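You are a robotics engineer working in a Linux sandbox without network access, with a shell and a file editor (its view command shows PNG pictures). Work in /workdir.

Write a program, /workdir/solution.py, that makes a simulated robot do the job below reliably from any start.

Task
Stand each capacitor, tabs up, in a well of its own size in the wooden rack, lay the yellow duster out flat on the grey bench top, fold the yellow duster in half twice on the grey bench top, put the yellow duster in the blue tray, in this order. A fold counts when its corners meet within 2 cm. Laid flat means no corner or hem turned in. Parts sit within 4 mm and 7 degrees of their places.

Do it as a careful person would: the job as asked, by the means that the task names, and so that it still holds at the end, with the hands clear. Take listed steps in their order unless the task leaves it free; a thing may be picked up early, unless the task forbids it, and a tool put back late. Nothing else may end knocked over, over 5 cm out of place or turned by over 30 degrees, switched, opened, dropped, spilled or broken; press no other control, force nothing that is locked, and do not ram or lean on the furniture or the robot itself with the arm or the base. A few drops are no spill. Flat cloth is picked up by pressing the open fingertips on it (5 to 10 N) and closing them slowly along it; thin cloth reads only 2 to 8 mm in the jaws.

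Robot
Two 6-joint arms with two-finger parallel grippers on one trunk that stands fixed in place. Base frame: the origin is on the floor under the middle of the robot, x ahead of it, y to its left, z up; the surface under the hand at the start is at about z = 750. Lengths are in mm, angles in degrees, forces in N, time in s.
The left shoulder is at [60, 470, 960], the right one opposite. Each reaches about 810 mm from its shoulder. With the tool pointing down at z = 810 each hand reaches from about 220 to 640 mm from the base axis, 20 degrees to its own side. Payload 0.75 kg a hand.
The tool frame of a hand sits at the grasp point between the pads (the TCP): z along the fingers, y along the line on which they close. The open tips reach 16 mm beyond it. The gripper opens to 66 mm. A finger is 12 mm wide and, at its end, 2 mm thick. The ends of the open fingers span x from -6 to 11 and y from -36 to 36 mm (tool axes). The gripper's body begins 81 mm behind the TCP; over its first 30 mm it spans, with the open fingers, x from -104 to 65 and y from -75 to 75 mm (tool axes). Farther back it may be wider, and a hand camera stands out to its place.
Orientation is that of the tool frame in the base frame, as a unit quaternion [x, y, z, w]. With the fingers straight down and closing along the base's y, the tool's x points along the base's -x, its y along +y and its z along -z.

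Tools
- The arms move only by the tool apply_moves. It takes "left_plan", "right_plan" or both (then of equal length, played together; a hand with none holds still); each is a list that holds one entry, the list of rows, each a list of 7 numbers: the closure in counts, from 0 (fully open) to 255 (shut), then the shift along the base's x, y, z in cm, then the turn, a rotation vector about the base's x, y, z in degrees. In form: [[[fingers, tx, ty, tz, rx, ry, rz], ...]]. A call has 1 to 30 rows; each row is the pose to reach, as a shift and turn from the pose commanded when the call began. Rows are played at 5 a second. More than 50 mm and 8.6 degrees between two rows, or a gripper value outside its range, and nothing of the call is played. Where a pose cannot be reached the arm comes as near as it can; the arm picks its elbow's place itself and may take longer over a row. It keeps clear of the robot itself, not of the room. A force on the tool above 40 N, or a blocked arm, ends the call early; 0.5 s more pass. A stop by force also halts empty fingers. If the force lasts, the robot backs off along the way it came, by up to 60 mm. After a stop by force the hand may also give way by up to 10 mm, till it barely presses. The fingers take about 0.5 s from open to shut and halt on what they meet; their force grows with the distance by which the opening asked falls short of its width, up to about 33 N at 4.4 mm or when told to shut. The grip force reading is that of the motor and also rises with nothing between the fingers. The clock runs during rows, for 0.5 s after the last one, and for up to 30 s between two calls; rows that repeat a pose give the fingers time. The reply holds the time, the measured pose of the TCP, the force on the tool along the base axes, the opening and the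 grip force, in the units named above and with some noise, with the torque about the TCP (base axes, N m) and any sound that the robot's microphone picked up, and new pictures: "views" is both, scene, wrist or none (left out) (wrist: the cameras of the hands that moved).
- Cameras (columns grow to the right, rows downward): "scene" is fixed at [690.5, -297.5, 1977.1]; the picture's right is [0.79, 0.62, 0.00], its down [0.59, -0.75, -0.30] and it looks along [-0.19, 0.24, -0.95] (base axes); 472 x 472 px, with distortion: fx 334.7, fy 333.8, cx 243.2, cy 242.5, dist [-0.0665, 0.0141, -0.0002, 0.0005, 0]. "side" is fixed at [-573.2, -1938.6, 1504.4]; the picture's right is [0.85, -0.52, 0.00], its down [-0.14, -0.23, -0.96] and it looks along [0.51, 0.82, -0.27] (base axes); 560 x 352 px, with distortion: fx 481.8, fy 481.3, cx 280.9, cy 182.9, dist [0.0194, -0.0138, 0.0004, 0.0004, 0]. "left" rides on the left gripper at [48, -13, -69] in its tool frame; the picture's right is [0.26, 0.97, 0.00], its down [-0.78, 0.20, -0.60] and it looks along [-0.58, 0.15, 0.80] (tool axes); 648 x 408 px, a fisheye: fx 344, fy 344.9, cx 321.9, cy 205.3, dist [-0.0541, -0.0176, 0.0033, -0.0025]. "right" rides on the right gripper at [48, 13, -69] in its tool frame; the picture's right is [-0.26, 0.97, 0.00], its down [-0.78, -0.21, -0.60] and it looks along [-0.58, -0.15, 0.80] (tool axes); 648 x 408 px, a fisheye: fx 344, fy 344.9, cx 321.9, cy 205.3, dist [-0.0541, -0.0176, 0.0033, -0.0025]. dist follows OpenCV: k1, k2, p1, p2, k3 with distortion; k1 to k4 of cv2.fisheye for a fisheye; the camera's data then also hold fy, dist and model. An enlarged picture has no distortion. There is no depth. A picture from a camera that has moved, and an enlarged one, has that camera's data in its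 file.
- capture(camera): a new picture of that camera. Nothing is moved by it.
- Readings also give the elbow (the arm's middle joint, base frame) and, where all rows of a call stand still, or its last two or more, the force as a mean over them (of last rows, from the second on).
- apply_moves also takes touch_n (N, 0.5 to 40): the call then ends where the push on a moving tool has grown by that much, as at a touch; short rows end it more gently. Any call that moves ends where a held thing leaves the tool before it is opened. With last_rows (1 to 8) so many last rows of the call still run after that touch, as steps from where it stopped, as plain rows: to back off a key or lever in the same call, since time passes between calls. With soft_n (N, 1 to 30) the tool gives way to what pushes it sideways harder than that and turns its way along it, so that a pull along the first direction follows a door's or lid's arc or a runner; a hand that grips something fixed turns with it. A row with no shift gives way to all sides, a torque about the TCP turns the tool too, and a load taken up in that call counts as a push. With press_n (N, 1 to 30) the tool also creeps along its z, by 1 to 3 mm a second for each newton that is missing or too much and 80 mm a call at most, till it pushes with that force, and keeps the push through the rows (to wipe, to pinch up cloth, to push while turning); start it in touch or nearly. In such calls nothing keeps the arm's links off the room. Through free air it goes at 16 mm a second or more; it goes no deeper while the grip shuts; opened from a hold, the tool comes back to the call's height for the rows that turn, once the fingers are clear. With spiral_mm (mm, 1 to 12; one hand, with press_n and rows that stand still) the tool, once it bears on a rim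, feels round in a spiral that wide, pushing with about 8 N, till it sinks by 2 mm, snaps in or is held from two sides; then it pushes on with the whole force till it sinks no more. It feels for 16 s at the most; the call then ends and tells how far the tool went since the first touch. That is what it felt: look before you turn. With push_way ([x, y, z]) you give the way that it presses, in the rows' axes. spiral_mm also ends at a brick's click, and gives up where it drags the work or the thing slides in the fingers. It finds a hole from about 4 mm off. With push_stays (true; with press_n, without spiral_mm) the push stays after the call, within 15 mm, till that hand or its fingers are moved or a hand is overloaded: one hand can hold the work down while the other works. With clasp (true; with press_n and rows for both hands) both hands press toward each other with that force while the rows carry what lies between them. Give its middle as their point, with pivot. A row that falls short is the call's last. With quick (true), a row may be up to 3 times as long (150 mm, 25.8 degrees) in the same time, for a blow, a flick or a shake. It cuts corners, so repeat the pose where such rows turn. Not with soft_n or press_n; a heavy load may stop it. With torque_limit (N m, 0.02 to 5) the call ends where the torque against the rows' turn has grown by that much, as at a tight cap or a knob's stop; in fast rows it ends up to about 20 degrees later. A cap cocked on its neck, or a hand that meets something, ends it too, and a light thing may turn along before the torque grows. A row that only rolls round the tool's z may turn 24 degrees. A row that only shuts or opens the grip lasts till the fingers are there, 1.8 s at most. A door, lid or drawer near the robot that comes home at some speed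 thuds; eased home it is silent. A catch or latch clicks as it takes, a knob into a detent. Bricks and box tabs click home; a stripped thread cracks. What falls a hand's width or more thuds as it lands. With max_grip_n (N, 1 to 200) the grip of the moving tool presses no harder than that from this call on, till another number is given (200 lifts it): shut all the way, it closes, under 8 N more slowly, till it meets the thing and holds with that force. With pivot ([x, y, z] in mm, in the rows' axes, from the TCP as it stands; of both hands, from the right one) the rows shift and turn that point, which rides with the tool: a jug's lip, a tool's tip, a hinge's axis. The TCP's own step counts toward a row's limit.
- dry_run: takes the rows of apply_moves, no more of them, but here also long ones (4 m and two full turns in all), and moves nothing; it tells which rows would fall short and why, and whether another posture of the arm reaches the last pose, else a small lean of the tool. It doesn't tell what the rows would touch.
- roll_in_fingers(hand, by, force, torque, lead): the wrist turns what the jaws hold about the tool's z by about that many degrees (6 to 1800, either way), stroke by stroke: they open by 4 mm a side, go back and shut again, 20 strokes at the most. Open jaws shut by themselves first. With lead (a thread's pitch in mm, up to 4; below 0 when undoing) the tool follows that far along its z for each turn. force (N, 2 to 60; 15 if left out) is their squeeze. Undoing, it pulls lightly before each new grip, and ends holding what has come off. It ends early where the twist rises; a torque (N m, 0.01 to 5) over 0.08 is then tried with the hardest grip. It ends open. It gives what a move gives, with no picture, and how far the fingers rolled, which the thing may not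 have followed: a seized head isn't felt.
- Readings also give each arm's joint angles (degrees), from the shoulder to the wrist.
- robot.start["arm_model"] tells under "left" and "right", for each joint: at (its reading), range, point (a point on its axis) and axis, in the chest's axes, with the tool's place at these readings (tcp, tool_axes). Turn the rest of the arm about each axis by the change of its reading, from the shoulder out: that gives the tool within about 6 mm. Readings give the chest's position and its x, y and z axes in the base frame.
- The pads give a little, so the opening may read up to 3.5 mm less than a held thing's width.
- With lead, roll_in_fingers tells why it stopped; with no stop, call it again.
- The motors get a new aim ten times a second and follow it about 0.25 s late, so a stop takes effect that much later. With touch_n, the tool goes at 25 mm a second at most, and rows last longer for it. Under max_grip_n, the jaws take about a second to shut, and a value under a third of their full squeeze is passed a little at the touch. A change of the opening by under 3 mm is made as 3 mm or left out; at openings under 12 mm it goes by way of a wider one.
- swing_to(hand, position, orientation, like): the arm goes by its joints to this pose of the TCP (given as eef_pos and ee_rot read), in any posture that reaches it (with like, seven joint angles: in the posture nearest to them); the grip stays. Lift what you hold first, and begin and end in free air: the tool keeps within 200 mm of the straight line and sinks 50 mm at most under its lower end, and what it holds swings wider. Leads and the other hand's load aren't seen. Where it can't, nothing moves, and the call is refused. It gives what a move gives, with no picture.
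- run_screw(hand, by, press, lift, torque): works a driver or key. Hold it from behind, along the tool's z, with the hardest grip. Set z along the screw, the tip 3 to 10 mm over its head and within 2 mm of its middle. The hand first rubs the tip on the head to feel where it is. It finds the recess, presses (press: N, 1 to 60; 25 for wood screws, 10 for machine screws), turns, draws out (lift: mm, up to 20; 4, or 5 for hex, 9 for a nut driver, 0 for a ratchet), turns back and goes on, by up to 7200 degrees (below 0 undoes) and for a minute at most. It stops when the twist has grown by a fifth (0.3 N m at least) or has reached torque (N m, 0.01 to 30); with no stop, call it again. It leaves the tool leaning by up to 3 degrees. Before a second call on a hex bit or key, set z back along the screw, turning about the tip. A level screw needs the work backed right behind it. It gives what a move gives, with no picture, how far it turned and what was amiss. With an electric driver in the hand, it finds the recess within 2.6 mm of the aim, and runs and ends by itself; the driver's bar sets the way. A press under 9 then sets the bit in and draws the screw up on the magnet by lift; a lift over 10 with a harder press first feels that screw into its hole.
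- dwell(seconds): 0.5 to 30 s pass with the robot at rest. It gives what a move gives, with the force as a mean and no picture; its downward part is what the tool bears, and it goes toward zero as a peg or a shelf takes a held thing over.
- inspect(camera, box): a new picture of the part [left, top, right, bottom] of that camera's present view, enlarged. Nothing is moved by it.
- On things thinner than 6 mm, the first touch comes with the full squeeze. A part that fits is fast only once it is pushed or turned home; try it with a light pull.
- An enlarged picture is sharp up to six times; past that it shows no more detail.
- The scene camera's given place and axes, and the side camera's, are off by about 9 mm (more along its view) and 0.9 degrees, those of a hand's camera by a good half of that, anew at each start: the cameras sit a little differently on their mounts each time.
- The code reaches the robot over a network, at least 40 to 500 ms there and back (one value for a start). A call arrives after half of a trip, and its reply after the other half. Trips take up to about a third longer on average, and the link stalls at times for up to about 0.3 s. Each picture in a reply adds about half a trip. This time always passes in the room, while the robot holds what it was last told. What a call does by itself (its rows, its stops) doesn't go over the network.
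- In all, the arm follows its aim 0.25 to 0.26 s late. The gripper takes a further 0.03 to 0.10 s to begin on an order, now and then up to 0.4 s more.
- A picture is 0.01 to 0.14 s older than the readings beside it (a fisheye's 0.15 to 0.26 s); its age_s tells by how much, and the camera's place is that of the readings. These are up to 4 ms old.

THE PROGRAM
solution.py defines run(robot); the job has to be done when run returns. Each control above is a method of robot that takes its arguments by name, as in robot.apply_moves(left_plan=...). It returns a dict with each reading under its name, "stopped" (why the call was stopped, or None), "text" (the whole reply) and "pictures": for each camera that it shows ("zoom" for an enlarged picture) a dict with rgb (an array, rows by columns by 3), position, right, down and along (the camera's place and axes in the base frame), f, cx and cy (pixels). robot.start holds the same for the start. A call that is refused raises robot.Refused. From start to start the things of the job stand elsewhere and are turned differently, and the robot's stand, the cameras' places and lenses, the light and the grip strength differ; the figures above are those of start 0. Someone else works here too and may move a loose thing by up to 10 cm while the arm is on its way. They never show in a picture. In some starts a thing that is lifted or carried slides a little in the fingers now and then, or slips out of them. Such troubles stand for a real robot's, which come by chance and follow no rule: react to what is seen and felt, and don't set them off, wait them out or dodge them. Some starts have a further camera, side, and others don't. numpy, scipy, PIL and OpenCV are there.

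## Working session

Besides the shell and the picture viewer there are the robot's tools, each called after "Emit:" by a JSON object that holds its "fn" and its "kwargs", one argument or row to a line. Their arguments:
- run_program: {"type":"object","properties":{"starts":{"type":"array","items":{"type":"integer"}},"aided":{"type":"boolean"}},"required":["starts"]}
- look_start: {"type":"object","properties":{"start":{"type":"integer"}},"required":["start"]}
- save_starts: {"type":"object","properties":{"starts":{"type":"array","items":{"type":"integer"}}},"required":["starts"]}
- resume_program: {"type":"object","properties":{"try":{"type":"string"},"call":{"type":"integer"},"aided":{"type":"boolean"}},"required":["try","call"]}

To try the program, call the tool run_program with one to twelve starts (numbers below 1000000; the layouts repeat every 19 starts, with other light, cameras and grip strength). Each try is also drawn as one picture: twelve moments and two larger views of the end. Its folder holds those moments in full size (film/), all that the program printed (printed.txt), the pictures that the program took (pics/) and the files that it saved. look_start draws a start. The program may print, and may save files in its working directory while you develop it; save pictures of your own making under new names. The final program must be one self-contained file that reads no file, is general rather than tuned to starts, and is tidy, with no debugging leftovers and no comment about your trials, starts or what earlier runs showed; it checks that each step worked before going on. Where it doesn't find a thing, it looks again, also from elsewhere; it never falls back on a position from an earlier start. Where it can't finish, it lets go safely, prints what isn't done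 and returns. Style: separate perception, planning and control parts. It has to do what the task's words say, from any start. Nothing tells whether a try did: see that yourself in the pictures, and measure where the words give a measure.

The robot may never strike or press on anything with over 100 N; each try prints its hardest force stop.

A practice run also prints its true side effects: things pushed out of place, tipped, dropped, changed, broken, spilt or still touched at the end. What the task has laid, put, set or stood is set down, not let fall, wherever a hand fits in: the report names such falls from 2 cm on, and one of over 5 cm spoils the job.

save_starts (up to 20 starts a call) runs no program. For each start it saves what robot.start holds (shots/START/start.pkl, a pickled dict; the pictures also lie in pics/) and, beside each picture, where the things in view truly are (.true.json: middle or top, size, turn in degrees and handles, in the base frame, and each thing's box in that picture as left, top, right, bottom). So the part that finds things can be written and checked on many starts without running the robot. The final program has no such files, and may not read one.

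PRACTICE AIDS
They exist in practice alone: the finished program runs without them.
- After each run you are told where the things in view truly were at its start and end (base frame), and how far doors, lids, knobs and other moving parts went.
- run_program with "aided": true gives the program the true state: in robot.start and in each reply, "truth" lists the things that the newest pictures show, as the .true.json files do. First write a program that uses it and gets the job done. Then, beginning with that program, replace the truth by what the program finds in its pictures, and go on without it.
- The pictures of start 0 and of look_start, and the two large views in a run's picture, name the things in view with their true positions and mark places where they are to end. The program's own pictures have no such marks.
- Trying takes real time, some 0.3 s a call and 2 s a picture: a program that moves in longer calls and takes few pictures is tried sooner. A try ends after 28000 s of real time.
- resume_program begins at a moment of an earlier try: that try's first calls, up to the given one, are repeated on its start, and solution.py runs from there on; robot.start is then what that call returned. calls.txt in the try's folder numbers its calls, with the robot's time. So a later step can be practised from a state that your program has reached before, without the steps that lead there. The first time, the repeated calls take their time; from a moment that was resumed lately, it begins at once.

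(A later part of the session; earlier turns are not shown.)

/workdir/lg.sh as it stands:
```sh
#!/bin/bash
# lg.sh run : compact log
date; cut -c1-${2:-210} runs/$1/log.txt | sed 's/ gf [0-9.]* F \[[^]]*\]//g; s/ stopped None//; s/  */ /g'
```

Emit:
{"fn": "resume_program", "kwargs": {
  "try": "runs/053_start13",
  "call": 406,
  "aided": true
}}

```text
start 13: the program ran to its end; ended at 757 s after 48 calls; force stops 0; side effects: none; picture: runs/078_start13/film.png
truly, at the start (base frame, mm): wooden capacitor rack middle [621.0, 366.0, 764.0], turned -72.0 degrees; blue capacitor middle [427.0, 353.0, 782.0], turned -123.0 degrees; blue capacitor middle [353.0, 551.0, 782.0], turned -109.0 degrees; white capacitor middle [352.0, 221.0, 785.0], turned -55.0 degrees; white capacitor middle [349.0, 462.0, 785.0], turned -62.0 degrees; silver capacitor middle [417.0, 456.0, 789.0], turned -81.0 degrees; silver capacitor middle [478.0, 445.0, 789.0], turned -80.0 degrees; black capacitor middle [476.0, 505.0, 793.0], turned -93.0 degrees; black capacitor middle [310.0, 282.0, 793.0], turned -96.0 degrees; yellow duster middle [431.0, 66.0, 768.0], its own corners [[517.0, 90.0, 751.0], [569.0, 37.0, 763.0], [298.0, 75.0, 752.0], [399.0, 164.0, 751.0]], 26% lying open; grey bench top top [600.0, 115.0, 750.0], turned 90.0 degrees; duster tray top [450.0, -250.0, 754.0], turned -90.0 degrees; blue tray middle [450.0, -250.0, 765.0], turned -90.0 degrees
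truly, at the end (base frame, mm): wooden capacitor rack middle [622.0, 366.0, 764.0], turned -72.0 degrees; blue capacitor middle [630.0, 461.0, 790.0], turned -113.0 degrees; blue capacitor middle [575.0, 443.0, 790.0], turned -139.0 degrees; white capacitor middle [592.0, 392.0, 793.0], turned -25.0 degrees; white capacitor middle [647.0, 409.0, 793.0], turned -52.0 degrees; silver capacitor middle [608.0, 337.0, 797.0], turned -89.0 degrees; silver capacitor middle [664.0, 354.0, 797.0], turned -111.0 degrees; black capacitor middle [682.0, 296.0, 801.0], turned -73.0 degrees; black capacitor middle [627.0, 278.0, 801.0], turned -117.0 degrees; yellow duster middle [379.0, 53.0, 754.0], its own corners [[288.0, 124.0, 752.0], [284.0, 125.0, 753.0], [278.0, 123.0, 756.0], [287.0, 116.0, 751.0]], 26% lying open; grey bench top top [600.0, 115.0, 750.0], turned 90.0 degrees; duster tray top [449.0, -251.0, 754.0], turned -90.0 degrees; blue tray middle [449.0, -251.0, 765.0], turned -90.0 degrees; wire brush middle [380.0, -750.0, 770.0], turned 160.0 degrees; steel motor plate middle [120.0, -750.0, 753.0], turned 90.0 degrees
```

```bash
cd /workdir && for r in 077 078; do ./lg.sh ${r}_start13 200 | grep -v "^ drift\|look_at\|slide F 2"; done
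```

```text
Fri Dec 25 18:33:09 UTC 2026
variant 0
 aim call 411 t 681.7 ['left [450, 160] yaw -92 lean 12', 'right [442, -109] yaw 88 lean 12']
 mat pressed l drift [0, 0] along -1.3 fwd -1.8 z 752.5 roll 0.2 | r drift [-1, -2] along 0.9 fwd -2.7 z 751.2 roll -0.2
 slide F 9 [(6.2, [447.9, 157.8, 753.6]), (5.7, [442.3, -110.1, 752.3])] stopped in row 7 (right hand): the held thing left the tool; the commanded pose is now the measured one
 slide F 9 [(2.4, [447.4, 158.2, 753.5]), (2.4, [442.6, -109.9, 752.2])] 
 gather [[-20, -1], [-19, -1], [19, 0], [19, -3]]
 slide F -1 [(2.4, [448.2, 156.4, 754.3]), (2.4, [444.3, -101.6, 757.0])] 
 # hang1 x [-1, -1, 0, -7] y [-31, 262, 274, -18] z [-181, -198, -165, -165] spread 305 2.4 2.4 top 
 L[247, 157, 967] 2.4 R[249, -101, 966] 2.4
FOLD1 top shorter by [5, 31] lateral [11, 10]
STATE folded call 432 t 719.4 real 143
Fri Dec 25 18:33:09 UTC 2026
variant 1
 aim call 411 t 681.6 ['left [466, 160] yaw -92 lean 12', 'right [458, -109] yaw 88 lean 12']
 mat pressed l drift [0, 0] along -0.6 fwd -1.7 z 752.4 roll 0.3 | r drift [0, -2] along 1.8 fwd -2.4 z 751.2 roll -0.4
 slide F 9 [(5.4, [464.1, 157.3, 753.5]), (2.4, [457.8, -109.9, 752.0])] 
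 gather [[-19, -1], [-20, 0], [19, 0], [19, -3]]
 slide F -1 [(2.4, [465.7, 155.0, 755.7]), (2.4, [459.4, -105.6, 754.4])] 
 # hang1 x [-5, -2, -4, -10] y [-16, 273, 277, -15] z [-183, -178, -181, -182] spread 293 2.4 2.4 top 
 L[247, 157, 951] 2.4 R[249, -102, 949] 2.4
FOLD1 top shorter by [-3, -10] lateral [3, 0]
STATE folded call 429 t 716.9 real 128
 aim call 432 t 722.0 ['left [469, 27] yaw 1 lean 9', 'right [288, 25] yaw 1 lean 19']
 mat pressed l drift [5, 0] along -0.7 fwd -0.9 z 753.5 roll -0.7 | r drift [0, 0] along -3.2 fwd -0.6 z 751.3 roll 0.0
 slide F [11, 9] [(6.5, [467.0, 26.8, 753.8]), (6.8, [289.4, 23.1, 752.8])] 
 gather [[-1, 18], [-8, -23], [-3, -24], [-1, 20]]
 slide F -1 [(5.4, [470.7, 26.2, 755.7]), (5.9, [293.3, 26.0, 758.7])] 
 # hang2 x [-10, -9, -19, -11] y [-7, 12, 13, -15] z [-133, -125, -117, -129] spread 31 5.4 4.6 top 
 L[470, 146, 905] 5.4 R[295, 143, 907] 4.6
 # laid2 x [-4, -8, -14, -5] y [129, 130, 128, 121] z [-16, -15, -12, -17] spread 12 5.4 4.6 top 
 # FOLD2 x [290, 286, 280, 289] y [120, 121, 119, 112] z [752, 753, 756, 751] spread 12 30.5 30.5 top 
STATE folded2 call 454 t 755.7 real 316
```

```bash
cd /workdir
grep look_at runs/07[4-8]_start13/log.txt | cut -c1-190; cat src/j_survey.py src/k_racking.py
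```

```text
runs/074_start13/log.txt:  look_at_duster call 408 t 675.8 area 117.7 frame [398, 301] [656, -132]/0.93/2 [268, 175]/0.92/1 [258, -117]/0.91/1 [661, 163]/0.88/1 truth [[657, -131, 751], [663
runs/074_start13/log.txt:  look_at_duster call 432 t 713.0 area 54.5 frame [185, 299] [292, 173]/0.94/2 [294, -127]/0.90/2 [476, -122]/0.61/2 [474, 174]/0.48/1 truth [[332, -126, 751], [327,
runs/074_start13/log.txt:  look_at_duster call 457 t 753.0 area 28.7 frame [203, 153] [289, -28]/0.91/1 [474, -28]/0.64/2 truth [[283, 115, 770], [326, 116, 759], [296, 117, 779], [321, 84, 
runs/075_start13/log.txt:  look_at_duster call 408 t 675.8 area 117.7 frame [398, 301] [656, -132]/0.93/2 [268, 175]/0.92/1 [258, -117]/0.91/1 [661, 163]/0.88/1 truth [[657, -131, 751], [663
runs/075_start13/log.txt:  look_at_duster call 429 t 712.7 area 53.8 frame [183, 299] [292, 172]/0.95/1 [295, -127]/0.88/2 [476, -122]/0.55/2 [472, 174]/0.37/2 truth [[335, -125, 751], [328,
runs/075_start13/log.txt:  look_at_duster call 454 t 751.9 area 27.5 frame [191, 153] [291, -28]/0.90/2 [295, 125]/0.83/4 [477, -20]/0.65/2 truth [[337, 121, 754], [330, 123, 756], [295, 121
runs/076_start13/log.txt:  look_at_duster call 408 t 675.8 area 117.7 frame [398, 301] [656, -132]/0.93/2 [268, 175]/0.92/1 [258, -117]/0.91/1 [661, 163]/0.88/1 truth [[657, -131, 751], [663
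runs/076_start13/log.txt:  look_at_duster call 432 t 713.7 area 55.1 frame [190, 299] [290, -130]/0.77/1 [281, 170]/0.59/1 [473, -124]/0.47/1 [457, 169]/0.34/2 truth [[308, -129, 751], [298,
runs/076_start13/log.txt:  look_at_duster call 460 t 759.1 area 30.5 frame [213, 152] [282, -24]/0.55/2 [474, -22]/0.55/3 truth [[272, 116, 752], [277, 120, 752], [298, 121, 762], [304, 114,
runs/077_start13/log.txt:  look_at_duster call 408 t 675.8 area 117.7 frame [398, 301] [656, -132]/0.93/2 [268, 175]/0.92/1 [258, -117]/0.91/1 [661, 163]/0.88/1 truth [[657, -131, 751], [663
runs/077_start13/log.txt:  look_at_duster call 432 t 719.4 area 57.4 frame [211, 303] [276, 152]/0.57/0 [318, -140]/0.49/1 [486, 175]/0.34/2 truth [[319, -139, 753], [279, 153, 759], [310, 1
runs/078_start13/log.txt:  look_at_duster call 408 t 675.8 area 117.7 frame [398, 301] [656, -132]/0.93/2 [268, 175]/0.92/1 [258, -117]/0.91/1 [661, 163]/0.88/1 truth [[657, -131, 751], [663
runs/078_start13/log.txt:  look_at_duster call 429 t 716.9 area 58.5 frame [198, 299] [281, -122]/0.88/0 [477, 174]/0.88/1 [283, 174]/0.85/1 [477, -122]/0.84/1 truth [[288, -124, 752], [295,
runs/078_start13/log.txt:  look_at_duster call 454 t 755.7 area 30.6 frame [209, 153] [279, -29]/0.89/2 [279, 121]/0.80/2 [481, -22]/0.75/1 truth [[290, 120, 752], [286, 121, 753], [280, 119


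# ======================================================================================================
# The job: looking round
# ======================================================================================================

def hidden_by_arms(rig, view):
    return np.any([view.covered_by(solid) for arm in rig.arms for solid in arm_solids(arm.model, arm.joints)], 0)


def hand_view(rig, arm):
    """A picture from a hand's camera and the mask of what its fingers hide."""
    view = rig.look(arm)
    return view, hidden_by_fingers(view, arm.pose, arm.opening)


def rack_points(rack, margin=15.0):
    return carry(rack, box_corners(RACK_SIZE + 2 * margin))


def find_furniture(rig, room):
    scene = rig.overview()
    room.bench = find_bench(scene)
    room.card = find_card(scene, room.bench)
    room.tray = find_tray(scene, level_pose(500, 0, BENCH_Z + TRAY_SIZE[2], 0), 400, 88)


def hidden_by_capacitors(room, view):
    return np.any([view.covered_by(each.hull(1.5)) for each in room.capacitors] + [np.zeros(view.rgb.shape[:2], bool)], 0)


def rack_from_above(rig, room):
    """Finds the rack with the scene camera; gives that camera's shot of it."""
    view = rig.overview()
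    rough = search_rack(view, level_pose(520, 200, RACK_TOP_Z, -np.pi / 2), 320, 88, hidden_by_arms(rig, view))
    view = rig.overview(rack_points(rough, 25))
    hidden = hidden_by_arms(rig, view)
    room.place_rack(search_rack(view, rough, 12, 4, hidden))
    hidden |= hidden_by_capacitors(room, view)
    level, free = (fit_rack(view, room.rack, level, hidden) for level in (True, False))
    if level is None or free is None or not free.sure:
        raise Trouble('the scene camera does not show the rack')
    room.place_rack(level.pose)
    return RackShot.of(None, None, inverse(rig.scene_pose) @ free.pose, free.information)


def photograph_rack(rig, room, arm, ways):
    """Takes one hand round the rack; gives its shots of the rack, and each whole picture with the joints behind it."""
    shots, pictures = [], []
    for pose in survey_poses(room, arm.model, ways):
        rig.go(arm, pose)
        view, hidden = hand_view(rig, arm)
        pictures.append((view, arm.joints))
        rough = aim_at_rack(view, room.rack, hidden)
        if np.linalg.norm(view.position - rough[:3, 3]) > 350:
            view = rig.look(arm, rack_points(rough))
        for _ in range(2):
            sighting = fit_rack(view, rough, level=False, hidden=hidden_by_fingers(view, arm.pose, arm.opening))
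            if sighting is not None and sighting.support > 150 and sighting.share > 0.65:
                shots.append(RackShot.of(arm.model, arm.joints, inverse(arm.pose @ arm.model.seat) @ sighting.pose, sighting.information))
                break
            rough = rough if sighting is None else sighting.pose
    return shots, pictures


def calibrate_on_rack(rig, room):
    """Calibrates both arms and the scene camera, in stages; gives the left hand's views."""
    rig.move({arm: [resting_pose(arm.side)] for arm in rig.arms})
    find_furniture(rig, room)
    shots, pictures, fingers = [rack_from_above(rig, room)], {arm: [] for arm in rig.arms}, {}
    for side, ways in SURVEY_STAGES:
        arm = getattr(rig, side)
        if arm is rig.right:
            rig.go(rig.left, lifted(rig.left.pose, max(0.0, 960 - rig.left.position[2])), resting_pose('left'))
        new_shots, new_pictures = photograph_rack(rig, room, arm, ways)
        if len(new_shots) < len(ways) / 2:
            raise Trouble(f'the {side} hand does not see the rack')
        shots, pictures[arm] = shots + new_shots, pictures[arm] + new_pictures
        views = [view.placed(arm.model.mount) for view, _ in pictures[arm]]
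        fingers[arm.model] = (views[0], find_fingertips(views))
        rig.scene_pose, room.rack, trusted = calibrate(shots, fingers, rig.scene_given, room.rack)
        if not trusted[0] or trusted.mean() < 0.75:
            raise Trouble('the cameras do not agree on the rack')
        if ways is SURVEY_STAGES[0][1]:
            find_furniture(rig, room)
    rig.go(rig.right, resting_pose('right'))
    rack = room.rack
    rack_from_above(rig, room)
    if separation(rack, room.rack)[0] > 3:
        raise Trouble('the rack has been moved')
    find_furniture(rig, room)
    model = rig.left.model
    return [view.placed(model.tool(joints) @ model.seat) for view, joints in pictures[rig.left]]


def survey(rig):
    """Finds the fixed things and calibrates the robot; gives the room and the left hand's views of it."""
    room = Room()
    for _ in range(3):
        try:
            return room, calibrate_on_rack(rig, room)
        except Trouble as trouble:
            print(f'Looking round again: {trouble}.')
    raise Trouble('the robot could not be calibrated on the rack')


# ======================================================================================================
# The job: the capacitors
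# ======================================================================================================

TRAVEL_Z = 875.0                             # an empty hand at this height passes over everything that stands


def travel(rig, room, arm, pose):
    """Takes an empty hand to a pose, over the things on the bench."""
    rig.go(arm, *route_over(room, arm.pose, pose, hand_points(FULL_OPENING), floor=TRAVEL_Z))


def track_rack(room, view, hidden):
    """Corrects the rack's pose from a picture; tells whether that shows it about where it was."""
    sighting = fit_rack(view, room.rack, level=True, hidden=hidden | hidden_by_capacitors(room, view))
    if sighting is None or not sighting.sure:
        return False
    change = pose_change(inverse(room.rack) @ sighting.pose)[[0, 1, 5]]
    x, y, yaw = np.linalg.solve(sighting.information + np.diag([4.0, 4.0, 20.0]), sighting.information @ change)
    room.place_rack(room.rack @ level_pose(x, y, 0, np.radians(yaw)))
    return True


def list_capacitors(room, views, masks):
    """Replaces what is known of the capacitors by what these views show."""
    middle = level_pose(room.bench[0, 3] - 100, room.wall - 330, BENCH_Z, 0)
    found = find_standing(views, masks, middle, (500, 660))
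    seated = find_standing(views, masks, lifted(room.rack, -WELL_DEPTH), RACK_SIZE + 30)
    room.capacitors = []
    for well, (kind, _) in enumerate(WELLS):
        if any(each.kind == kind and flat_distance(each.foot, room.well_floor(well)) < 5 for _, each in seated):
            room.capacitors.append(Capacitor(kind, make_pose(room.well_floor(well)), well))
    for _, each in found:
        if room.open_bench(each.foot[None])[0] and sum(other.kind == each.kind for other in room.capacitors) < 2:
            room.capacitors.append(each)


def scout(rig, room, turn_number):
    """Looks for the rack and all capacitors anew; each turn looks from somewhat other places."""
    arm, pictures = rig.left, []
    arm.closure = 0.0
    for pose in scouting_poses(room, arm.model, 35 * min(turn_number, 1) * heading(2.4 * turn_number)):
        travel(rig, room, arm, pose)
        pictures.append(hand_view(rig, arm))
    if not any([track_rack(room, view, hidden) for view, hidden in pictures[::-1]][:3]):
        rig.go(arm, resting_pose('left'))
        rack_from_above(rig, room)
    list_capacitors(room, *zip(*pictures))


def sight_standing(rig, arm, capacitor):
    """Looks at a capacitor from just above it; gives its foot, or None if it isn't there."""
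    view, hidden = hand_view(rig, arm)
    found = find_standing([view], [hidden], make_pose(capacitor.foot), (110, 110), (capacitor.kind,), step=1.0)
    near = [each for score, each in found if score > 0.3 and flat_distance(each.foot, capacitor.foot) < 8]
    return fit_standing(view, near[0], hidden) if near else None


def holds(arm, kind):
    return -4.5 < arm.opening - 2 * kind.radius < 2.5 and arm.grip_force > 8


def take_capacitor(rig, room, capacitor, lean, yaw):
    """Grips an upright capacitor; gives the hold."""
    arm, kind = rig.left, capacitor.kind
    held = upright_hold(kind, lean)
    arm.closure = closure_for(2 * kind.radius + GRIP_ROOM)
    travel(rig, room, arm, lifted(hand_for(held, capacitor.foot, yaw), 48))
    foot = sight_standing(rig, arm, capacitor)
    if foot is None:
        raise Trouble(f'the {kind.name} capacitor is not where it was')
    capacitor.pose = make_pose(foot)
    grip = hand_for(held, foot, yaw)
    rig.go(arm, lifted(grip, 30), grip, speed=80)
    rig.settle(arm, grip, tolerance=2.0, tries=2)
    rig.grip({arm: 0.0}, rows=4)
    if not holds(arm, kind):
        raise Trouble(f'the fingers missed the {kind.name} capacitor')
    arm.friction.expect_new_load()
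    view, hidden = hand_view(rig, arm)
    held = shifted(held, (inverse(arm.pose) @ make_pose(foot) - held)[:3, 3] * (1, 0, 1))
    return Hold(kind, held, view.placed(arm.model.seat), hidden)


def carry_capacitor(rig, room, capacitor, hold, foot, yaw):
    """Carries a capacitor till its foot is there, and looks; tells if it has stayed fast, and if the rack is in its place."""
    arm = rig.left
    points = np.vstack([hand_points(arm.opening), Capacitor(hold.kind, hold.pose).hull(4)])
    rig.go(arm, *route_over(room, arm.pose, hand_for(hold.pose, foot, yaw), points, (capacitor,)), speed=120)
    view, hidden = hand_view(rig, arm)
    if not holds(arm, hold.kind):
        raise Trouble(f'the {hold.kind.name} capacitor has slipped out')
    slide = hold.update(view.placed(arm.model.seat))
    capacitor.pose = arm.pose @ hold.pose
    return slide < 2, track_rack(room, view, hidden)


def let_go(rig, capacitor):
    arm = rig.left
    rig.grip({arm: 2 * capacitor.kind.radius + RELEASE_ROOM}, rows=2)
    arm.friction.expect_new_load()
    rig.go(arm, lifted(arm.pose, 50), speed=100, free=False)


def stand_in_well(rig, room, capacitor, hold, well):
    """Lowers a held capacitor into a well; if it meets the rim, it is lifted and aimed anew."""
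    arm, misses, rack_sought = rig.left, 0, False
    for _ in range(12):
        _, yaw = best_yaw(room, arm.model, capacitor, hold.pose, room.well_floor(well), RELEASE_ROOM)
        if yaw is None:
            raise Trouble(f'there is no way into the {hold.kind.name} well')

        def over_rim(height):
            aside = (misses > 1) * 1.5 * heading(2.4 * misses)
            return hand_for(hold.pose, room.well_floor(well) + aside + (WELL_DEPTH + height) * UP, yaw)

        fast, rack_seen = carry_capacitor(rig, room, capacitor, hold, room.well_floor(well) + (WELL_DEPTH + 20) * UP, yaw)
        if not rack_seen and not rack_sought:
            carry_capacitor(rig, room, capacitor, hold, np.array([300.0, room.wall - 200, TRAVEL_Z]), yaw)
            rack_from_above(rig, room)
            rack_sought = True
        elif fast:
            rig.go(arm, over_rim(4), speed=50)
            rig.settle(arm, over_rim(4), tolerance=1.3, tries=3)
            rig.go(arm, over_rim(-7), speed=20, free=False)
            if (arm.pose @ hold.pose)[2, 3] < RACK_TOP_Z - 3.5:
                rig.go(arm, over_rim(-WELL_DEPTH - 1.5), speed=30, free=False)
                if (arm.pose @ hold.pose)[2, 3] < RACK_TOP_Z - WELL_DEPTH + 5:
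                    capacitor.well, capacitor.pose = well, make_pose(room.well_floor(well))
                    return let_go(rig, capacitor)
            rig.go(arm, over_rim(20), speed=50, free=False)
            misses, rack_sought = misses + 1, False
    raise Trouble(f'the {hold.kind.name} capacitor does not go into its well')


def set_capacitor_down(rig, room, capacitor, hold):
    """Stands a held capacitor on the nearest free part of the bench."""
    arm = rig.left
    for foot in free_spots(room, capacitor, arm.position):
        _, yaw = best_yaw(room, arm.model, capacitor, hold.pose, foot, RELEASE_ROOM)
        if yaw is not None:
            carry_capacitor(rig, room, capacitor, hold, foot + 20 * UP, yaw)
            rig.go(arm, hand_for(hold.pose, foot + 6 * UP, yaw), speed=50)
            rig.go(arm, hand_for(hold.pose, foot - 1.5 * UP, yaw), speed=20, free=False)
            capacitor.pose = make_pose(foot)
            return let_go(rig, capacitor)


def back_off(rig, arm):
    """Takes an empty hand straight up, clear of the things on the bench."""
    rig.grip({arm: min(FULL_OPENING, arm.opening + RELEASE_ROOM)})
    rig.go(arm, lifted(arm.pose, max(0.0, TRAVEL_Z - arm.position[2])), speed=80, free=False)


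def move_capacitor(rig, room, capacitor, well, lean, yaw):
    """Takes one capacitor to its well; if that fails, the hand ends empty and clear, and the trouble is passed on."""
    arm, hold = rig.left, None
    try:
        hold = take_capacitor(rig, room, capacitor, lean, yaw)
        stand_in_well(rig, room, capacitor, hold, well)
    except Trouble:
        if hold is not None and holds(arm, hold.kind):
            set_capacitor_down(rig, room, capacitor, hold)
        back_off(rig, arm)
        raise


def rack_capacitors(rig, room, views):
    """Stands all capacitors in their wells, and sees that they are there."""
    arm = rig.left
    list_capacitors(room, views, [hidden_by_fingers(view, view.pose @ inverse(arm.model.seat), FULL_OPENING) for view in views])
    if len(room.capacitors) < len(WELLS):
        scout(rig, room, 0)
    for turn_number in range(8):
        try:
            while (transfer := next_transfer(room, arm.model)) is not None:
                move_capacitor(rig, room, *transfer)
        except Trouble as trouble:
            print(f'Looking again: {trouble}.')
        scout(rig, room, turn_number)
        if not any(room.free_wells(kind) for kind in KINDS):
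            return
    raise Trouble('not all capacitors are in their wells')
```

```bash
cd /workdir && cat src/d_capacitors.py src/g_planning.py
```

```text
# ======================================================================================================
# Perception: the capacitors
# ======================================================================================================

@dataclass(eq=False)
class Capacitor:
    """`pose` has its origin in the middle of the foot and its z toward the tabs."""
    kind: Kind
    pose: np.ndarray
    well: int = None

    @property
    def foot(self):
        return self.pose[:3, 3]

    @property
    def lid(self):
        return carry(self.pose, self.kind.height * UP)

    @property
    def upright(self):
        return self.pose[2, 2] > 0.95

    def hull(self, grow=0.0):
        rim = circle(self.kind.radius + grow, 16)[0]
        tabs = rim / 2 + (self.kind.height + TAB_HEIGHT + grow) * UP
        return carry(self.pose, np.vstack([rim - grow * UP, rim + (self.kind.height + grow) * UP, tabs]))

    def distances(self, points):
        local, half = carry(inverse(self.pose), points), (self.kind.height + TAB_HEIGHT) / 2
        return outside(np.c_[np.hypot(local[:, 0], local[:, 1]) - self.kind.radius, np.abs(local[:, 2] - half) - half])


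def capacitor_colours(view):
    """How much each pixel looks like a lid, and like each kind's sleeve."""
    rgb = smooth(view.rgb, 0.9)
    green, blue = shares(rgb)
    level, plain = rgb.mean(-1), ramp(blue, 0.56, 0.64)
    lid = ramp(-green, -0.965, -0.93) * ramp(-blue, -1.15, -1.08) * ramp(level, 30, 42) * ramp(-level, -145, -125)
    tabs = cv2.morphologyEx(lid * plain, cv2.MORPH_CLOSE, cv2.getStructuringElement(cv2.MORPH_ELLIPSE, (11, 11)))
    colours = {'lid': np.maximum(lid * plain, tabs * (1 - plain)),
               'blue': ramp(blueness(rgb), 0.06, 0.2),
               'white': ramp(level, 125, 160) * ramp(blue, 0.7, 0.8) * ramp(-green, -0.99, -0.965),
               'black': ramp(-level, -62, -45) * plain}
    colours['silver'] = ramp(level, 55, 75) * ramp(blue, 0.7, 0.8) * (1 - colours['blue']) * (1 - colours['lid'])
    return colours


def standing_scores(view, colours, kind, grid, hidden):
    """How well a capacitor with its foot at each point of the grid fits the picture, and where that can be told."""
    def mean_over(image, height, inner, outer):
        offsets = np.linalg.norm(Grid(np.eye(4), (2 * outer, 2 * outer), grid.step).local, axis=-1)
        weights = (ramp(offsets - inner, -grid.step / 2, grid.step / 2) if inner else 1.0) * ramp(outer - offsets, -grid.step / 2, grid.step / 2)
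        return cv2.filter2D(view.sample(grid.points + height * UP, image), -1, weights / weights.sum())

    lid, sleeve, radius = colours['lid'], colours[kind.name], kind.radius
    score = mean_over(lid, kind.height, 0, kind.lid - 0.5) - mean_over(lid, kind.height, kind.lid + 1, radius + 3)
    body = np.maximum(lid, sleeve) - (colours['white'] if kind.name == 'silver' else 0)
    fits = np.mean([mean_over(body, share * kind.height, 0, radius - 2) for share in (0.15, 0.6)], 0)
    if kind.name != 'black':
        fits = (fits + mean_over(sleeve, kind.height, kind.lid + 0.5, radius - 0.3)) / 2
    return score * (0.3 + 0.7 * np.clip(fits, 0, 1)), mean_over(~hidden, kind.height, 0, radius) > 0.85


def find_standing(views, masks, area, size, kinds=KINDS, step=1.5):
    """Upright capacitors with their feet on the level of `area`, best first, each with its score."""
    grid, found = Grid(area, size, step), []
    colours = [capacitor_colours(view) for view in views]
    for kind in kinds:
        scores, seen = np.array([standing_scores(view, colour, kind, grid, mask)
                                 for view, colour, mask in zip(views, colours, masks)]).transpose(1, 0, 2, 3)
        score = ((scores * seen).sum(0) / np.maximum(seen.sum(0), min(len(views), 2))).astype(np.float32)
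        peaks = np.argwhere((score == cv2.dilate(score, np.ones((9, 9)))) & (score > 0.2))
        found += [(score[row, column], Capacitor(kind, make_pose(grid.points[row, column]))) for row, column in peaks]
    kept = []
    for score, each in sorted(found, key=lambda pair: -pair[0]):
        if all(flat_distance(each.foot, other.foot) > each.kind.radius + other.kind.radius - 2 for _, other in kept):
            kept.append((score, each))
    return kept


def capacitor_edges(capacitor, eye):
    """Points, tangents and outward directions of the lid's edge and of the body's outline, in the capacitor's frame."""
    kind, eye = capacitor.kind, carry(inverse(capacitor.pose), eye)
    points, tangents, outwards = circle(kind.lid, 48)
    lid = (points + kind.height * UP, tangents, outwards)
    spread = np.arccos(min(1.0, kind.radius / np.hypot(*eye[:2])))
    outwards = heading(bearing(eye) + spread * np.r_[np.linspace(-0.9, 0.9, 20), [-1.0] * 14, [1.0] * 14])
    heights = np.r_[[0.3] * 20, np.tile(np.linspace(3, kind.height - 8, 14), 2)]
    tangents = np.vstack([np.cross(UP, outwards[:20]), np.tile(UP, (28, 1))])
    return lid, (kind.radius * outwards + np.outer(heights, UP), tangents, outwards)


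def edge_steps(kind):
    """How the colour steps outward at the lid's edge and at the body's outline."""
    def levels(colours):
        return np.log(colours + 25)

    def contrast(inner, outer):
        return np.linalg.norm(levels(outer) - levels(inner), axis=-1)

    def bluer(inner, outer):
        return (levels(outer) - levels(inner)) @ (-1.0, 0.0, 1.0)

    def brighter(inner, outer):
        return (outer - inner)[..., 2] / 150

    return {'blue': bluer, 'black': contrast}.get(kind.name, brighter), contrast


def fit_standing(view, capacitor, hidden):
    """The foot of an upright capacitor from its edges, or None."""
    scale = view.focal[0] / np.linalg.norm(capacitor.lid - view.position)
    spreads, change = np.array([3.0, 3.0, 0.5, 0.2]), np.zeros(4)
    for reach in (2.0, 1.2, 0.8):
        pose = shifted(capacitor.pose, change[:3] * spreads[:3])
        lid, body = capacitor_edges(Capacitor(capacitor.kind, pose), view.position)
        edges = [snap_to_edges(view, carry(pose, points), tangents, outwards, reach, step, least)
                 for (points, tangents, outwards), step, least in zip((lid, body), edge_steps(capacitor.kind), (0.08, 0.15))]
        edges[1].found &= values_at(hidden, edges[1].pixels, 1) < 0.1
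        if edges[0].found.sum() < 14:
            return None

        def misses(x):
            foot = capacitor.foot + x[:3] * spreads[:3]
            return np.r_[edges[0].misses(view, foot + lid[0] + x[3] * spreads[3] * lid[2]),
                         edges[1].misses(view, foot + body[0])] / (0.3 + 0.1 * scale)

        change = least_squares(lambda x: np.r_[softened(misses(x), 1.2 * reach), 3 * x], change).x
    if np.sum(np.abs(misses(change)[:edges[0].found.sum()]) < 2.0) < 14:
        return None
    return capacitor.foot + change[:3] * spreads[:3]


class Hold:
    """How a capacitor lies in the fingers, and how it looked there when it was taken; views are in the tool frame."""

    def __init__(self, kind, pose, view, hidden):
        self.kind, self.taken, self.pose = kind, pose, pose
        disc = Grid(lifted(np.eye(4), kind.height), (2 * kind.radius, 2 * kind.radius), 1.0).points.reshape(-1, 3)
        outwards = np.tile(circle(1.0, 90)[0], (26, 1))
        body = kind.radius * outwards + np.outer(np.repeat(kind.height - 1.4 * np.arange(26), 90), UP)
        points = carry(pose, np.vstack([disc[np.hypot(disc[:, 0], disc[:, 1]) < kind.radius - 0.5], body]))
        normals = np.vstack([np.tile(UP, (len(points) - len(body), 1)), outwards]) @ pose[:3, :3].T
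        shown = (np.sum(normals * unit(view.position - points), 1) > 0.3) & (values_at(hidden, view.project(points), 1) < 0.1)
        self.points, self.view = points[shown], view

    @staticmethod
    def _detail(view, sigma):
        level = np.log(view.rgb.mean(-1) + 30)
        return np.clip(smooth(level, sigma) - smooth(level, 3 * sigma), -0.12, 0.12)

    def _likeness(self, view, changes, sigma):
        slides = np.array([make_pose(PAD) @ small_pose((x, 0, z, 0, swing, 0)) @ make_pose(-PAD) for x, z, swing in changes])
        points = self.points[::int(sigma)]
        was = self.view.sample(points[None], self._detail(self.view, sigma))[0]
        now = view.sample(np.einsum('nij,pj->npi', slides[:, :3, :3], points) + slides[:, None, :3, 3], self._detail(view, sigma))
        return unit(now - now.mean(1, keepdims=True)) @ unit(was - was.mean()), slides

    def update(self, view):
        """Takes in a new view; tells by how much the foot has moved in the fingers."""
        changes = np.array(list(itertools.product(np.arange(-9, 9.1, 1.5), np.arange(-4.5, 19, 1.5), np.arange(-24, 25, 4))))
        scores, _ = self._likeness(view, changes, 3.0)
        best = changes[np.argmax(scores - 0.006 * np.linalg.norm(changes * (1, 1, 0.5), axis=1))]
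        changes = np.vstack([np.zeros(3), best + np.array(list(itertools.product(*[np.arange(-3, 4)] * 3))) * (0.4, 0.4, 1.0)])
        scores, slides = self._likeness(view, changes, 1.3)
        pose = slides[scores.argmax() if scores.max() > max(0.45, scores[0] + 0.12) else 0] @ self.taken
        moved, self.pose = np.linalg.norm(pose[:3, 3] - self.pose[:3, 3]), pose
        return moved


# ======================================================================================================
# Planning: what is in the way, and poses that keep clear of it
# ======================================================================================================

STAND_FRONT, STAND_TOP_Z = 178.0, 832.0      # the robot's own stand


def box_surface(low, high, spacing):
    axes = [np.linspace(a, b, int((b - a) / spacing) + 2) for a, b in zip(low, high)]
    points = np.stack(np.meshgrid(*axes), -1).reshape(-1, 3)
    return points[np.any(np.isclose(points, low) | np.isclose(points, high), 1)]


def finger_points(opening):
    """Points on the two fingers, in the tool frame."""
    depth, across, face, side = (part.ravel() for part in np.meshgrid(
        [16, 8, 0, -10, -20, -32, -45, -60], np.linspace(-1, 1, 5), [0, 1], [-1, 1]))
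    width, thickness = np.interp(depth, (-45, 16), (23, 7)), np.interp(depth, (-45, 16), (18, 3))
    return np.stack([2 + across * width, side * (opening / 2 + face * thickness), depth], 1)


HAND_BODY = np.vstack([box_surface(low, high, 18) for low, high in (
    ((-26, -76, -110), (26, 76, -64)), ((28, -34, -100), (68, 34, -55)),
    ((-116, -25, -140), (-60, 25, -84)), ((-42, -42, -225), (42, 42, -110)))])


def hand_points(opening):
    return np.vstack([finger_points(opening), HAND_BODY])


def distance_to_block(points, top, size):
    """From a block that stands on the bench; `top` is the pose of the middle of its upper face."""
    local = carry(inverse(top), points)
    return outside(np.c_[np.abs(local[:, :2]) - size[:2] / 2, local[:, 2]])


@dataclass
class Room:
    """What is known of the things on the bench."""
    bench: np.ndarray = None
    card: np.ndarray = None
    tray: np.ndarray = None
    rack: np.ndarray = None
    capacitors: list = field(default_factory=list)

    @property
    def wall(self):
        return self.bench[1, 3] + BENCH_SIZE[1] / 2 + WALL_GAP

    def well_floor(self, well):
        return carry(self.rack, WELLS[well][1]) - WELL_DEPTH * UP

    def free_wells(self, kind):
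        taken = [each.well for each in self.capacitors]
        return [well for well, (size, _) in enumerate(WELLS) if size == kind and well not in taken]

    def loose_capacitors(self):
        return [each for each in self.capacitors if each.well is None]

    def place_rack(self, pose):
        self.rack = pose
        for each in self.capacitors:
            if each.well is not None:
                each.pose = make_pose(self.well_floor(each.well))

    def open_bench(self, points):
        """Which points lie on the bench, but not under the rack or the card."""
        return (within(carry(inverse(self.bench), points), BENCH_SIZE, 5) & (self.furniture_gaps(points) > WALL_GAP - 5)
                & ~within(carry(inverse(self.rack), points), RACK_SIZE, 5))

    def furniture_gaps(self, points):
        """Each point's distance from the wall, the robot's stand and the instruction card."""
        gaps = np.minimum(self.wall - points[:, 1], outside(np.c_[points[:, 0] - STAND_FRONT, points[:, 2] - STAND_TOP_Z]))
        if self.card is not None:
            local = carry(inverse(self.card), points)
            front = local @ unit((-CARD_SIZE[2], 0, CARD_RIDGE))
            gaps = np.minimum(gaps, outside(np.c_[front, np.abs(local[:, 1]) - CARD_SIZE[1] / 2]))
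        return gaps

    def thing_gaps(self, points, spared=()):
        """Each point's distance from the rack, the tray and the capacitors, but for those `spared`."""
        gaps = [distance_to_block(points, getattr(self, name), size)
                for name, size in (('rack', RACK_SIZE), ('tray', TRAY_SIZE))
                if getattr(self, name) is not None and not any(name is other for other in spared)]
        gaps += [each.distances(points) for each in self.capacitors if not any(each is other for other in spared)]
        return np.min(gaps + [np.full(len(points), np.inf)], 0)

    def clearance(self, pose, opening=FULL_OPENING, spared=()):
        """How near a hand comes to anything; the furniture's place is less sure, so it counts as nearer."""
        points = carry(pose, hand_points(opening))
        return min(self.furniture_gaps(points).min() - 8, self.thing_gaps(points, spared).min(),
                   carry(pose, HAND_BODY)[:, 2].min() - BENCH_Z)


def ease_of(model, pose):
    """How many degrees the arm is from a limit, from full stretch or from a straight wrist at this pose."""
    joints = model.joints_for(pose)
    if joints is None:
        return -1.0
    return float(np.degrees(min(model.chain.margin(joints), joints[2] - np.radians(12), joints[4] - np.radians(6))))


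def viewing_pose(model, target, axes, distance, ahead=14.0):
    """The pose from which the hand's camera sees `target` so many degrees ahead of the fingers' direction."""
    way = np.array([-np.sin(np.radians(ahead)), 0.0, np.cos(np.radians(ahead))])
    return make_pose(target - axes @ (model.seat[:3, 3] * (1, 0, 1) + distance * way), axes)


# Yaw, lean, roll, the camera's distance, and how far ahead of the fingers the rack appears.
SURVEY_STAGES = (
    ('left', ((-25, -3, 0, 420, 42), (0, -5, 0, 420, 42), (30, -3, 0, 420, 42), (65, 10, 0, 390, 38))),
    ('left', ((35, 25, 10, 290, 14), (30, 5, -22, 270, 14), (0, 3, 0, 270, 14), (-30, 5, 18, 270, 14), (-15, 28, 0, 290, 14),
              (5, 12, 0, 290, 30))),
    ('right', ((65, 25, 0, 470, 30), (85, 10, 0, 480, 42), (45, 22, 22, 480, 36), (70, 32, -20, 560, 34),
               (100, 22, 15, 600, 44), (60, 18, 25, 640, 48), (80, 38, 0, 600, 28), (78, 12, -12, 700, 52))))
SURVEY_FLOOR_Z = 895.0


def survey_poses(room, model, ways):
    """Varied poses from which a hand's camera sees the rack."""
    poses = []
    for yaw, lean, roll, distance, ahead in ways:
        for more in itertools.product((0, 40, 80, 120), (0, 10, 20), (0, 20)):
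            pose = viewing_pose(model, room.rack[:3, 3], tool_axes(yaw + more[2], lean + more[1], roll), distance + more[0], ahead)
            pose = lifted(pose, max(0.0, SURVEY_FLOOR_Z - pose[2, 3]))
            if ease_of(model, pose) > 8 and room.clearance(pose) > 30:
                poses.append(pose)
                break
    return poses


def resting_pose(side):
    return make_pose((260, 500, 1040) if side == 'left' else (280, -440, 1020), tool_axes())


def arm_solids(model, joints):
    """Point sets whose hulls hold the arm."""
    _, _, (_, shoulder, elbow, _, wrist, _) = model.chain.forward(joints)
    ball = 42 * unit(box_surface((-1, -1, -1), (1, 1, 1), 1.5))
    tool = model.tool(joints)
    return [np.vstack([shoulder + ball, elbow + ball]), np.vstack([elbow + ball, wrist + ball]),
            carry(tool, HAND_BODY), carry(tool, finger_points(FULL_OPENING))]


def hidden_by_fingers(view, tool, opening):
    """Mask of what the hand's own fingers, and the lens's rim, hide in its camera's picture."""
    pixels = np.stack(np.meshgrid(*map(np.arange, view.size)), -1)
    hidden = np.linalg.norm(pixels - view.centre, axis=-1) > (318 if view.model == 'fisheye' else np.inf)
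    for side in (-1, 1):
        outline_of_finger = [(x, side * (opening / 2 + y), z) for z, xs, ys in ((17.5, (-5, 9), (-0.5, 4)), (-50, (-23, 27), (4, 34)))
                             for x in xs for y in ys]
        hidden |= view.covered_by(carry(tool, outline_of_finger))
    return hidden


GRIP_DEPTH = 14.0                            # of the pads, below a capacitor's lid
GRIP_ROOM, RELEASE_ROOM = 14.0, 8.0          # by how much the fingers open wider than a capacitor


def upright_hold(kind, lean):
    """The pose in the tool frame of an upright capacitor that is taken with this lean."""
    axes = tool_axes(0, lean)
    return inverse(make_pose((kind.height - GRIP_DEPTH) * UP - axes @ PAD, axes))


def hand_for(held, foot, yaw):
    """The hand's pose that stands a held capacitor on `foot`."""
    return level_pose(*foot, np.radians(yaw)) @ inverse(held)


def best_yaw(room, model, capacitor, held, foot, room_to_open):
    """The merit and the yaw of the best way to come down on `foot` with this hold; the yaw is None if there is no way."""
    best, opening = (-np.inf, None), 2 * capacitor.kind.radius + room_to_open
    natural = np.degrees(bearing(foot - model.chain.shoulder)) / 2
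    for yaw in sorted(np.arange(-120.0, 121.0, 10.0), key=lambda yaw: abs(yaw - natural)):
        pose, detour = hand_for(held, foot, yaw), 0.06 * abs(yaw - natural)
        if 9.0 - detour <= best[0]:
            break
        gap = min(room.clearance(lifted(pose, height), opening, (capacitor,)) for height in (0, 20, 45))
        if gap > 1.5:
            ease = min(ease_of(model, lifted(pose, height)) for height in (-5, 110))
            merit = min(gap, 9.0) - detour - 0.3 * max(0.0, 20 - ease)
            if ease > 4 and merit > best[0]:
                best = (merit, yaw)
    return best


def plan_transfer(room, model, capacitor, well):
    """Merit, lean and yaw for taking a capacitor such that it can be stood in this well; None if there is no way."""
    plans = []
    for lean in (0.0, 10.0, 20.0, 28.0, 36.0):
        held = upright_hold(capacitor.kind, lean)
        first, yaw = best_yaw(room, model, capacitor, held, capacitor.foot, GRIP_ROOM)
        second, _ = best_yaw(room, model, capacitor, held, room.well_floor(well), RELEASE_ROOM)
        if np.isfinite(first + second):
            plans.append((first + second - 0.1 * lean, lean, yaw))
            if plans[-1][0] > 14:
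                break
    return max(plans, default=None)


def next_transfer(room, model):
    """The capacitor to take next, its well, and the lean and yaw of the grip; those near the rack go first."""
    best = None
    for capacitor in sorted(room.loose_capacitors(), key=lambda each: flat_distance(each.foot, room.rack[:3, 3])):
        for well in room.free_wells(capacitor.kind):
            plan = plan_transfer(room, model, capacitor, well) if capacitor.upright else None
            if plan is not None:
                if best is None or plan[0] > best[0]:
                    best = (plan[0], capacitor, well, *plan[1:])
                break
        if best is not None and best[0] > 11:
            break
    return None if best is None else best[1:]


def free_spots(room, capacitor, near):
    """Places on the bench where a capacitor can stand with room round it, the nearest first."""
    front = room.bench[0, 3] - BENCH_SIZE[0] / 2
    spots = at_height(np.array(list(itertools.product(np.arange(front + 45, 560, 20), np.arange(280, room.wall - 90, 20)))), BENCH_Z)
    spots = spots[np.minimum(room.thing_gaps(spots + 20 * UP, (capacitor,)), room.furniture_gaps(spots)) > capacitor.kind.radius + 25]
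    return spots[np.argsort(flat_distance(spots, near))]


def scouting_poses(room, model, shift):
    """Poses from which the left hand's camera sees its half of the bench, and the rack from several sides."""
    poses, front = [], room.bench[0, 3] - BENCH_SIZE[0] / 2
    places = [((front + 25, room.wall - back), 0, -10) for back in (490, 330, 170)]
    places += [(room.rack[:2, 3] + offset, yaw, 0) for offset, yaw in (((-60, 90), -10), ((20, -10), 0), ((-70, -110), 15))]
    for place, yaw, lean in places:
        for back, more in ((0, 0), (40, 5), (80, 10), (120, 20), (170, 30)):
            x, y = np.asarray(place) + shift[:2] - (back, 0)
            pose = make_pose((max(x, 250), min(y, room.wall - 130), 985.0), tool_axes(yaw, lean + more))
            if ease_of(model, pose) > 8 and room.clearance(pose) > 25:
                poses.append(pose)
                break
    return poses


def least_gap(room, start, end, points, spared):
    """How near these points of the tool frame come to anything on the straight way between two poses."""
    count = int(np.linalg.norm(end[:3, 3] - start[:3, 3]) / 15) + 5
    swept = np.vstack([carry(blend(start, end, share), points) for share in np.linspace(0, 1, count)])
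    return min(room.thing_gaps(swept, spared).min(), room.furniture_gaps(swept).min() + 6)


def route_over(room, start, end, points, spared=(), floor=0.0):
    """Poses that lead up from `start`, across as low as is safe but not under `floor`, and down to `end`."""
    for height in max(min(start[2, 3], end[2, 3]), floor) + np.arange(0.0, 200.0, 12.0):
        first, second = (lifted(pose, max(0.0, height - pose[2, 3])) for pose in (start, end))
        if least_gap(room, first, second, points, spared) > 14:
            break
    return [first, second, end]
```

```bash
cd /workdir && grep -h -A1 "^def \|^class \|^    def " src/b_geometry.py | grep -v "^--" | grep 'def \|class \|"""' | cut -c1-150; cat an25.py an26.py | cut -c1-220; cat dev_d1.py | cut -c1-200; sed -n 1,400p src/c_perception.py | grep -A1 "^def \|^class " | grep -v "^--"| cut -c1-160
```

```text
def unit(vector):
def turn(rotation_vector):
def turn_vector(matrix):
def nearest_turn(matrix):
def make_pose(position=(0, 0, 0), axes=np.eye(3)):
def small_pose(change):
    """The pose of a shift (mm) and a rotation vector (degrees)."""
def pose_change(pose):
def level_pose(x, y, z, yaw):
def yaw_of(pose):
def inverse(pose):
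def carry(pose, points):
def shifted(pose, shift):
def lifted(pose, height):
def at_level(pose, z):
def blend(first, second, share):
def tool_axes(yaw=0.0, lean=0.0, roll=0.0):
    """Fingers down with the camera facing `yaw`, the tips swung forward by `lean` and to the left by `roll` (degrees)."""
def heading(angle):
def bearing(vector):
def wrapped(angle, period=2 * np.pi):
def at_height(points, z):
def flat_distance(first, second):
def passing(origin, rays, point):
    """Where rays from `origin` come nearest to the plumb line through `point`."""
def crossing(origins, rays):
    """The point nearest to two rays, and by how much they miss each other."""
def box_corners(size):
    """The four corners of a rectangle about the origin, anticlockwise."""
def outside(gaps):
    """Signed distance from a solid, given the distances past each of its perpendicular faces."""
class View:
    """A picture and the camera that took it; `pose` has the picture's right, down and along as its axes."""
    def __init__(self, picture):
    def position(self):
    def placed(self, pose):
    def _distort(self, local):
    def project(self, points):
    def rays(self, pixels):
    def on_level(self, pixels, z):
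    def shows(self, points, margin=2):
    def sample(self, points, image=None):
        """The image's values at a two-dimensional array of points; zero outside of the picture."""
    def covered_by(self, points):
        """Mask of the picture's part within the outline of these points."""
    def box_round(self, points, least=40):
        """A square part of the picture that holds these points, as far as it can."""
class Grid:
    """A level raster of points; columns run along its own x and rows along its own y."""
    def __init__(self, pose, size, step):
    def point(self, cells):
    def cell(self, points):
class Chain:
    """The six moving joints of an arm, as the robot describes them."""
    def __init__(self, model, chest):
    def forward(self, joints):
        """The tool's pose, the Jacobian and a point on each joint's axis."""
    def pose(self, joints):
    def weight_torques(self, joints):
        """Roughly what each joint bears of the arm's own weight (N m)."""
    def backward(self, pose, seed):
        """The joints near `seed` that give this pose, or None."""
    def direct(self, pose):
        """The joints for this pose with the elbow up and the wrist bent down, or None; limits aren't checked."""
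    def margin(self, joints):
        """How far the nearest joint is from its limit."""
from off import *
def data(s):
    D=load(f'runs/013_start{s}/data.pkl'); rig,E=load_state(None,f'runs/013_start{s}/dropped.pkl')
    for t,h,tr in D:
        for v,m in t+h: v.rgb=v.rgb.astype(np.float32)
    return D,rig,E['room']
if __name__=='__main__':
    ims=[]
    for s in (2,6,11):
        D,rig,room=data(s); ims+=[bgr(v) for v,m in D[1][0]]
    mont(ims,'v/a.png',4,472)
from an25 import *
import pickle
for i in range(19):
    st=pickle.load(open(f'shots/{i}/start.pkl','rb')); p=st['pictures']['scene']; print(i,p['position'].round(),round(p['f']),'side' in st['pictures'],end=' | ' if i%3<2 else '\n')
print()
K={k.name:k for k in KINDS}
def true_caps(tr,room):
    rk=[t for t in tr if 'rack' in t['name']][0]
    T=room.rack@inverse(level_pose(*rk['centre'][:2],RACK_TOP_Z,yaw_of(room.rack)))
    return [(K[t['name'].split()[0]],carry(T,np.array(t['centre'],float))) for t in tr if 'capacitor' in t['name'] and 'rack' not in t['name']]
if __name__=='__main__':
  for s in (2,6,11,15):
    D,rig,room=data(s); t,h,tr=D[0]
    for nm,L in (('scene',t),('hand',h)):
        out={}
        for k,c in true_caps(tr,room):
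            for v,m in L:
                lid=at_height(c,750+k.height)
                if not v.shows(lid,25) or values_at(m,v.project(lid[None]),1)[0]>0: continue
                ang=np.degrees(np.arccos(unit(v.position-lid)[2]))
                col=np.median(v.sample((lid+circle(k.lid*0.6,24)[0])[None])[0],0)
                out.setdefault(int(ang//15)*15,[]).append([col.mean(),col[1]/col[0],col[2]/col[0]])
        print(s,nm,{a:(np.percentile(x,10,0).round(2).tolist(),np.percentile(x,90,0).round(2).tolist()) for a,x in sorted(out.items()) if a<60})
def tiles(rig,room):
    front=room.bench[0,3]-BENCH_SIZE[0]/2; out=[]
    for x in (front+110,front+350):
        for y in (room.wall-150,room.wall-390):
            c=level_pose(x,y,BENCH_Z+40,0); v=rig.overview(carry(c,circle(185,16)[0])); out.append((v,hidden_by_arms(rig,v)))
    return out
def hands(rig,room):
    arm=rig.left; arm.closure=0.; out=[]
    for pose in scouting_poses(room,arm.model,np.zeros(3)):
        travel(rig,room,arm,pose); out.append(hand_view(rig,arm))
    rig.go(arm,resting_pose('left')); return out
def small(L):
    for v,h in L: v.rgb=v.rgb.astype(np.float16)
    return L
def run(robot):
    global SPY
    SPY=Spy(robot); rig=Rig(SPY); arm=rig.left
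    room,views=survey(rig); save_state(rig,'surveyed',room=room,views=views)
    h=hands(rig,room); t=tiles(rig,room); rig.overview(); tr=SPY.all
    list_capacitors(room,*zip(*h)); D=[(small(t),small(h),tr)]
    rng=np.random.default_rng(int(room.rack[0,3]))
    for k in range(5):
        try:
            tf=next_transfer(room,arm.model); cap=tf[0]
            hold=take_capacitor(rig,room,cap,*tf[2:])
            if k<1: stand_in_well(rig,room,cap,hold,tf[1]); continue
            spot=free_spots(room,cap,cap.foot)[0]+50*UP if k>1 else room.rack[:3,3]+(-30,0,50)
            yaw=rng.uniform(-60,60)
            carry_capacitor(rig,room,cap,hold,spot+40*UP,yaw)
            p=hand_for(hold.pose,spot,yaw); p[:3,:3]=tool_axes(yaw,rng.choice([-15,35]),rng.uniform(-20,20)); rig.go(arm,p)
            rig.grip({arm:66}); rig.go(arm,lifted(arm.pose,40)); room.capacitors.remove(cap)
        except Trouble as e: print(e); back_off(rig,arm)
    h=hands(rig,room); t=tiles(rig,room); rig.overview(); D.append((small(t),small(h),SPY.all))
    dump(D,'data.pkl'); save_state(rig,'dropped',room=room)
def bench_colour(view, former=None):
    """The colour in which this picture shows the bench top, or `former` if it shows too little of it."""
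def ramp(value, low, high):
    return np.clip((value - low) / (high - low), 0, 1)
def shares(rgb):
    """Green and blue as shares of red."""
def bright_wood(rgb):
    green, blue = shares(rgb)
def bench_grey(rgb):
    level = rgb.mean(-1)
def blueness(rgb):
    return (rgb[..., 2] - rgb[..., 0]) / (rgb[..., 2] + rgb[..., 0] + 20)
def smooth(image, sigma):
    return cv2.GaussianBlur(np.asarray(image, np.float32), (0, 0), sigma)
def softened(misses, scale):
    """Misses whose squares grow only slowly past `scale`, so that stray ones count little."""
def values_at(image, pixels, outside=np.nan):
    where = [pixels[..., 1], pixels[..., 0]]
class Edges:
    """Where a picture shows the edges of a model."""
def snap_to_edges(view, points, tangents, outwards, reach, step_of, least):
    """Searches `reach` mm across each model edge for the greatest `step_of(inner colour, outer colour)`."""
def circle(radius, count):
    """Points, tangents and outward directions."""
def outline(corners, spacing, trim):
    """Points, tangents and outward directions along the sides of an anticlockwise polygon."""
def best_match(view, evidence, template, guess, span, yaws):
    """The level pose near `guess` at which `template`, a Grid with weights, gathers the most evidence."""
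def within(points, size, grow=0.0):
    return np.all(np.abs(points[..., :2]) < np.asarray(size[:2]) / 2 + grow, -1)
def rack_template(step):
    grid = Grid(np.eye(4), RACK_SIZE + 30, step)
def rack_edges():
    """Points, tangents and directions toward the wood, and what each lies on: a well, a label, the top or the foot."""
def wood_evidence(view, hidden):
    evidence = 2 * bright_wood(smooth(view.rgb, 0.7)) - 1
def search_rack(view, guess, span, turns, hidden=None):
    """A rough pose of the rack's top within `span` mm and `turns` degrees of `guess`."""
def aim_at_rack(view, rack, hidden=None):
    """Where a rack of known pose seems to be to a camera that may be turned by some degrees."""
class Sighting:
    """The rack's pose as one picture shows it, the weight of each of its free parts, and how many edge points agree."""
def fit_rack(view, guess, level, hidden=None):
    """The pose of the rack's top from its edges, or None; with `level` it only shifts and turns on the bench."""
def find_bench(view):
    """The pose of the bench top's middle."""
def find_tray(view, guess, span, turns):
    """The pose of the middle of the tray's rim, or None."""
def find_card(view, bench):
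    """The pose of the middle of the instruction card's front foot, or None."""
def find_fingertips(views):
    """The pixels of the open fingers' two foremost corners; `views` are in the tool frame, before changing backgrounds."""
```

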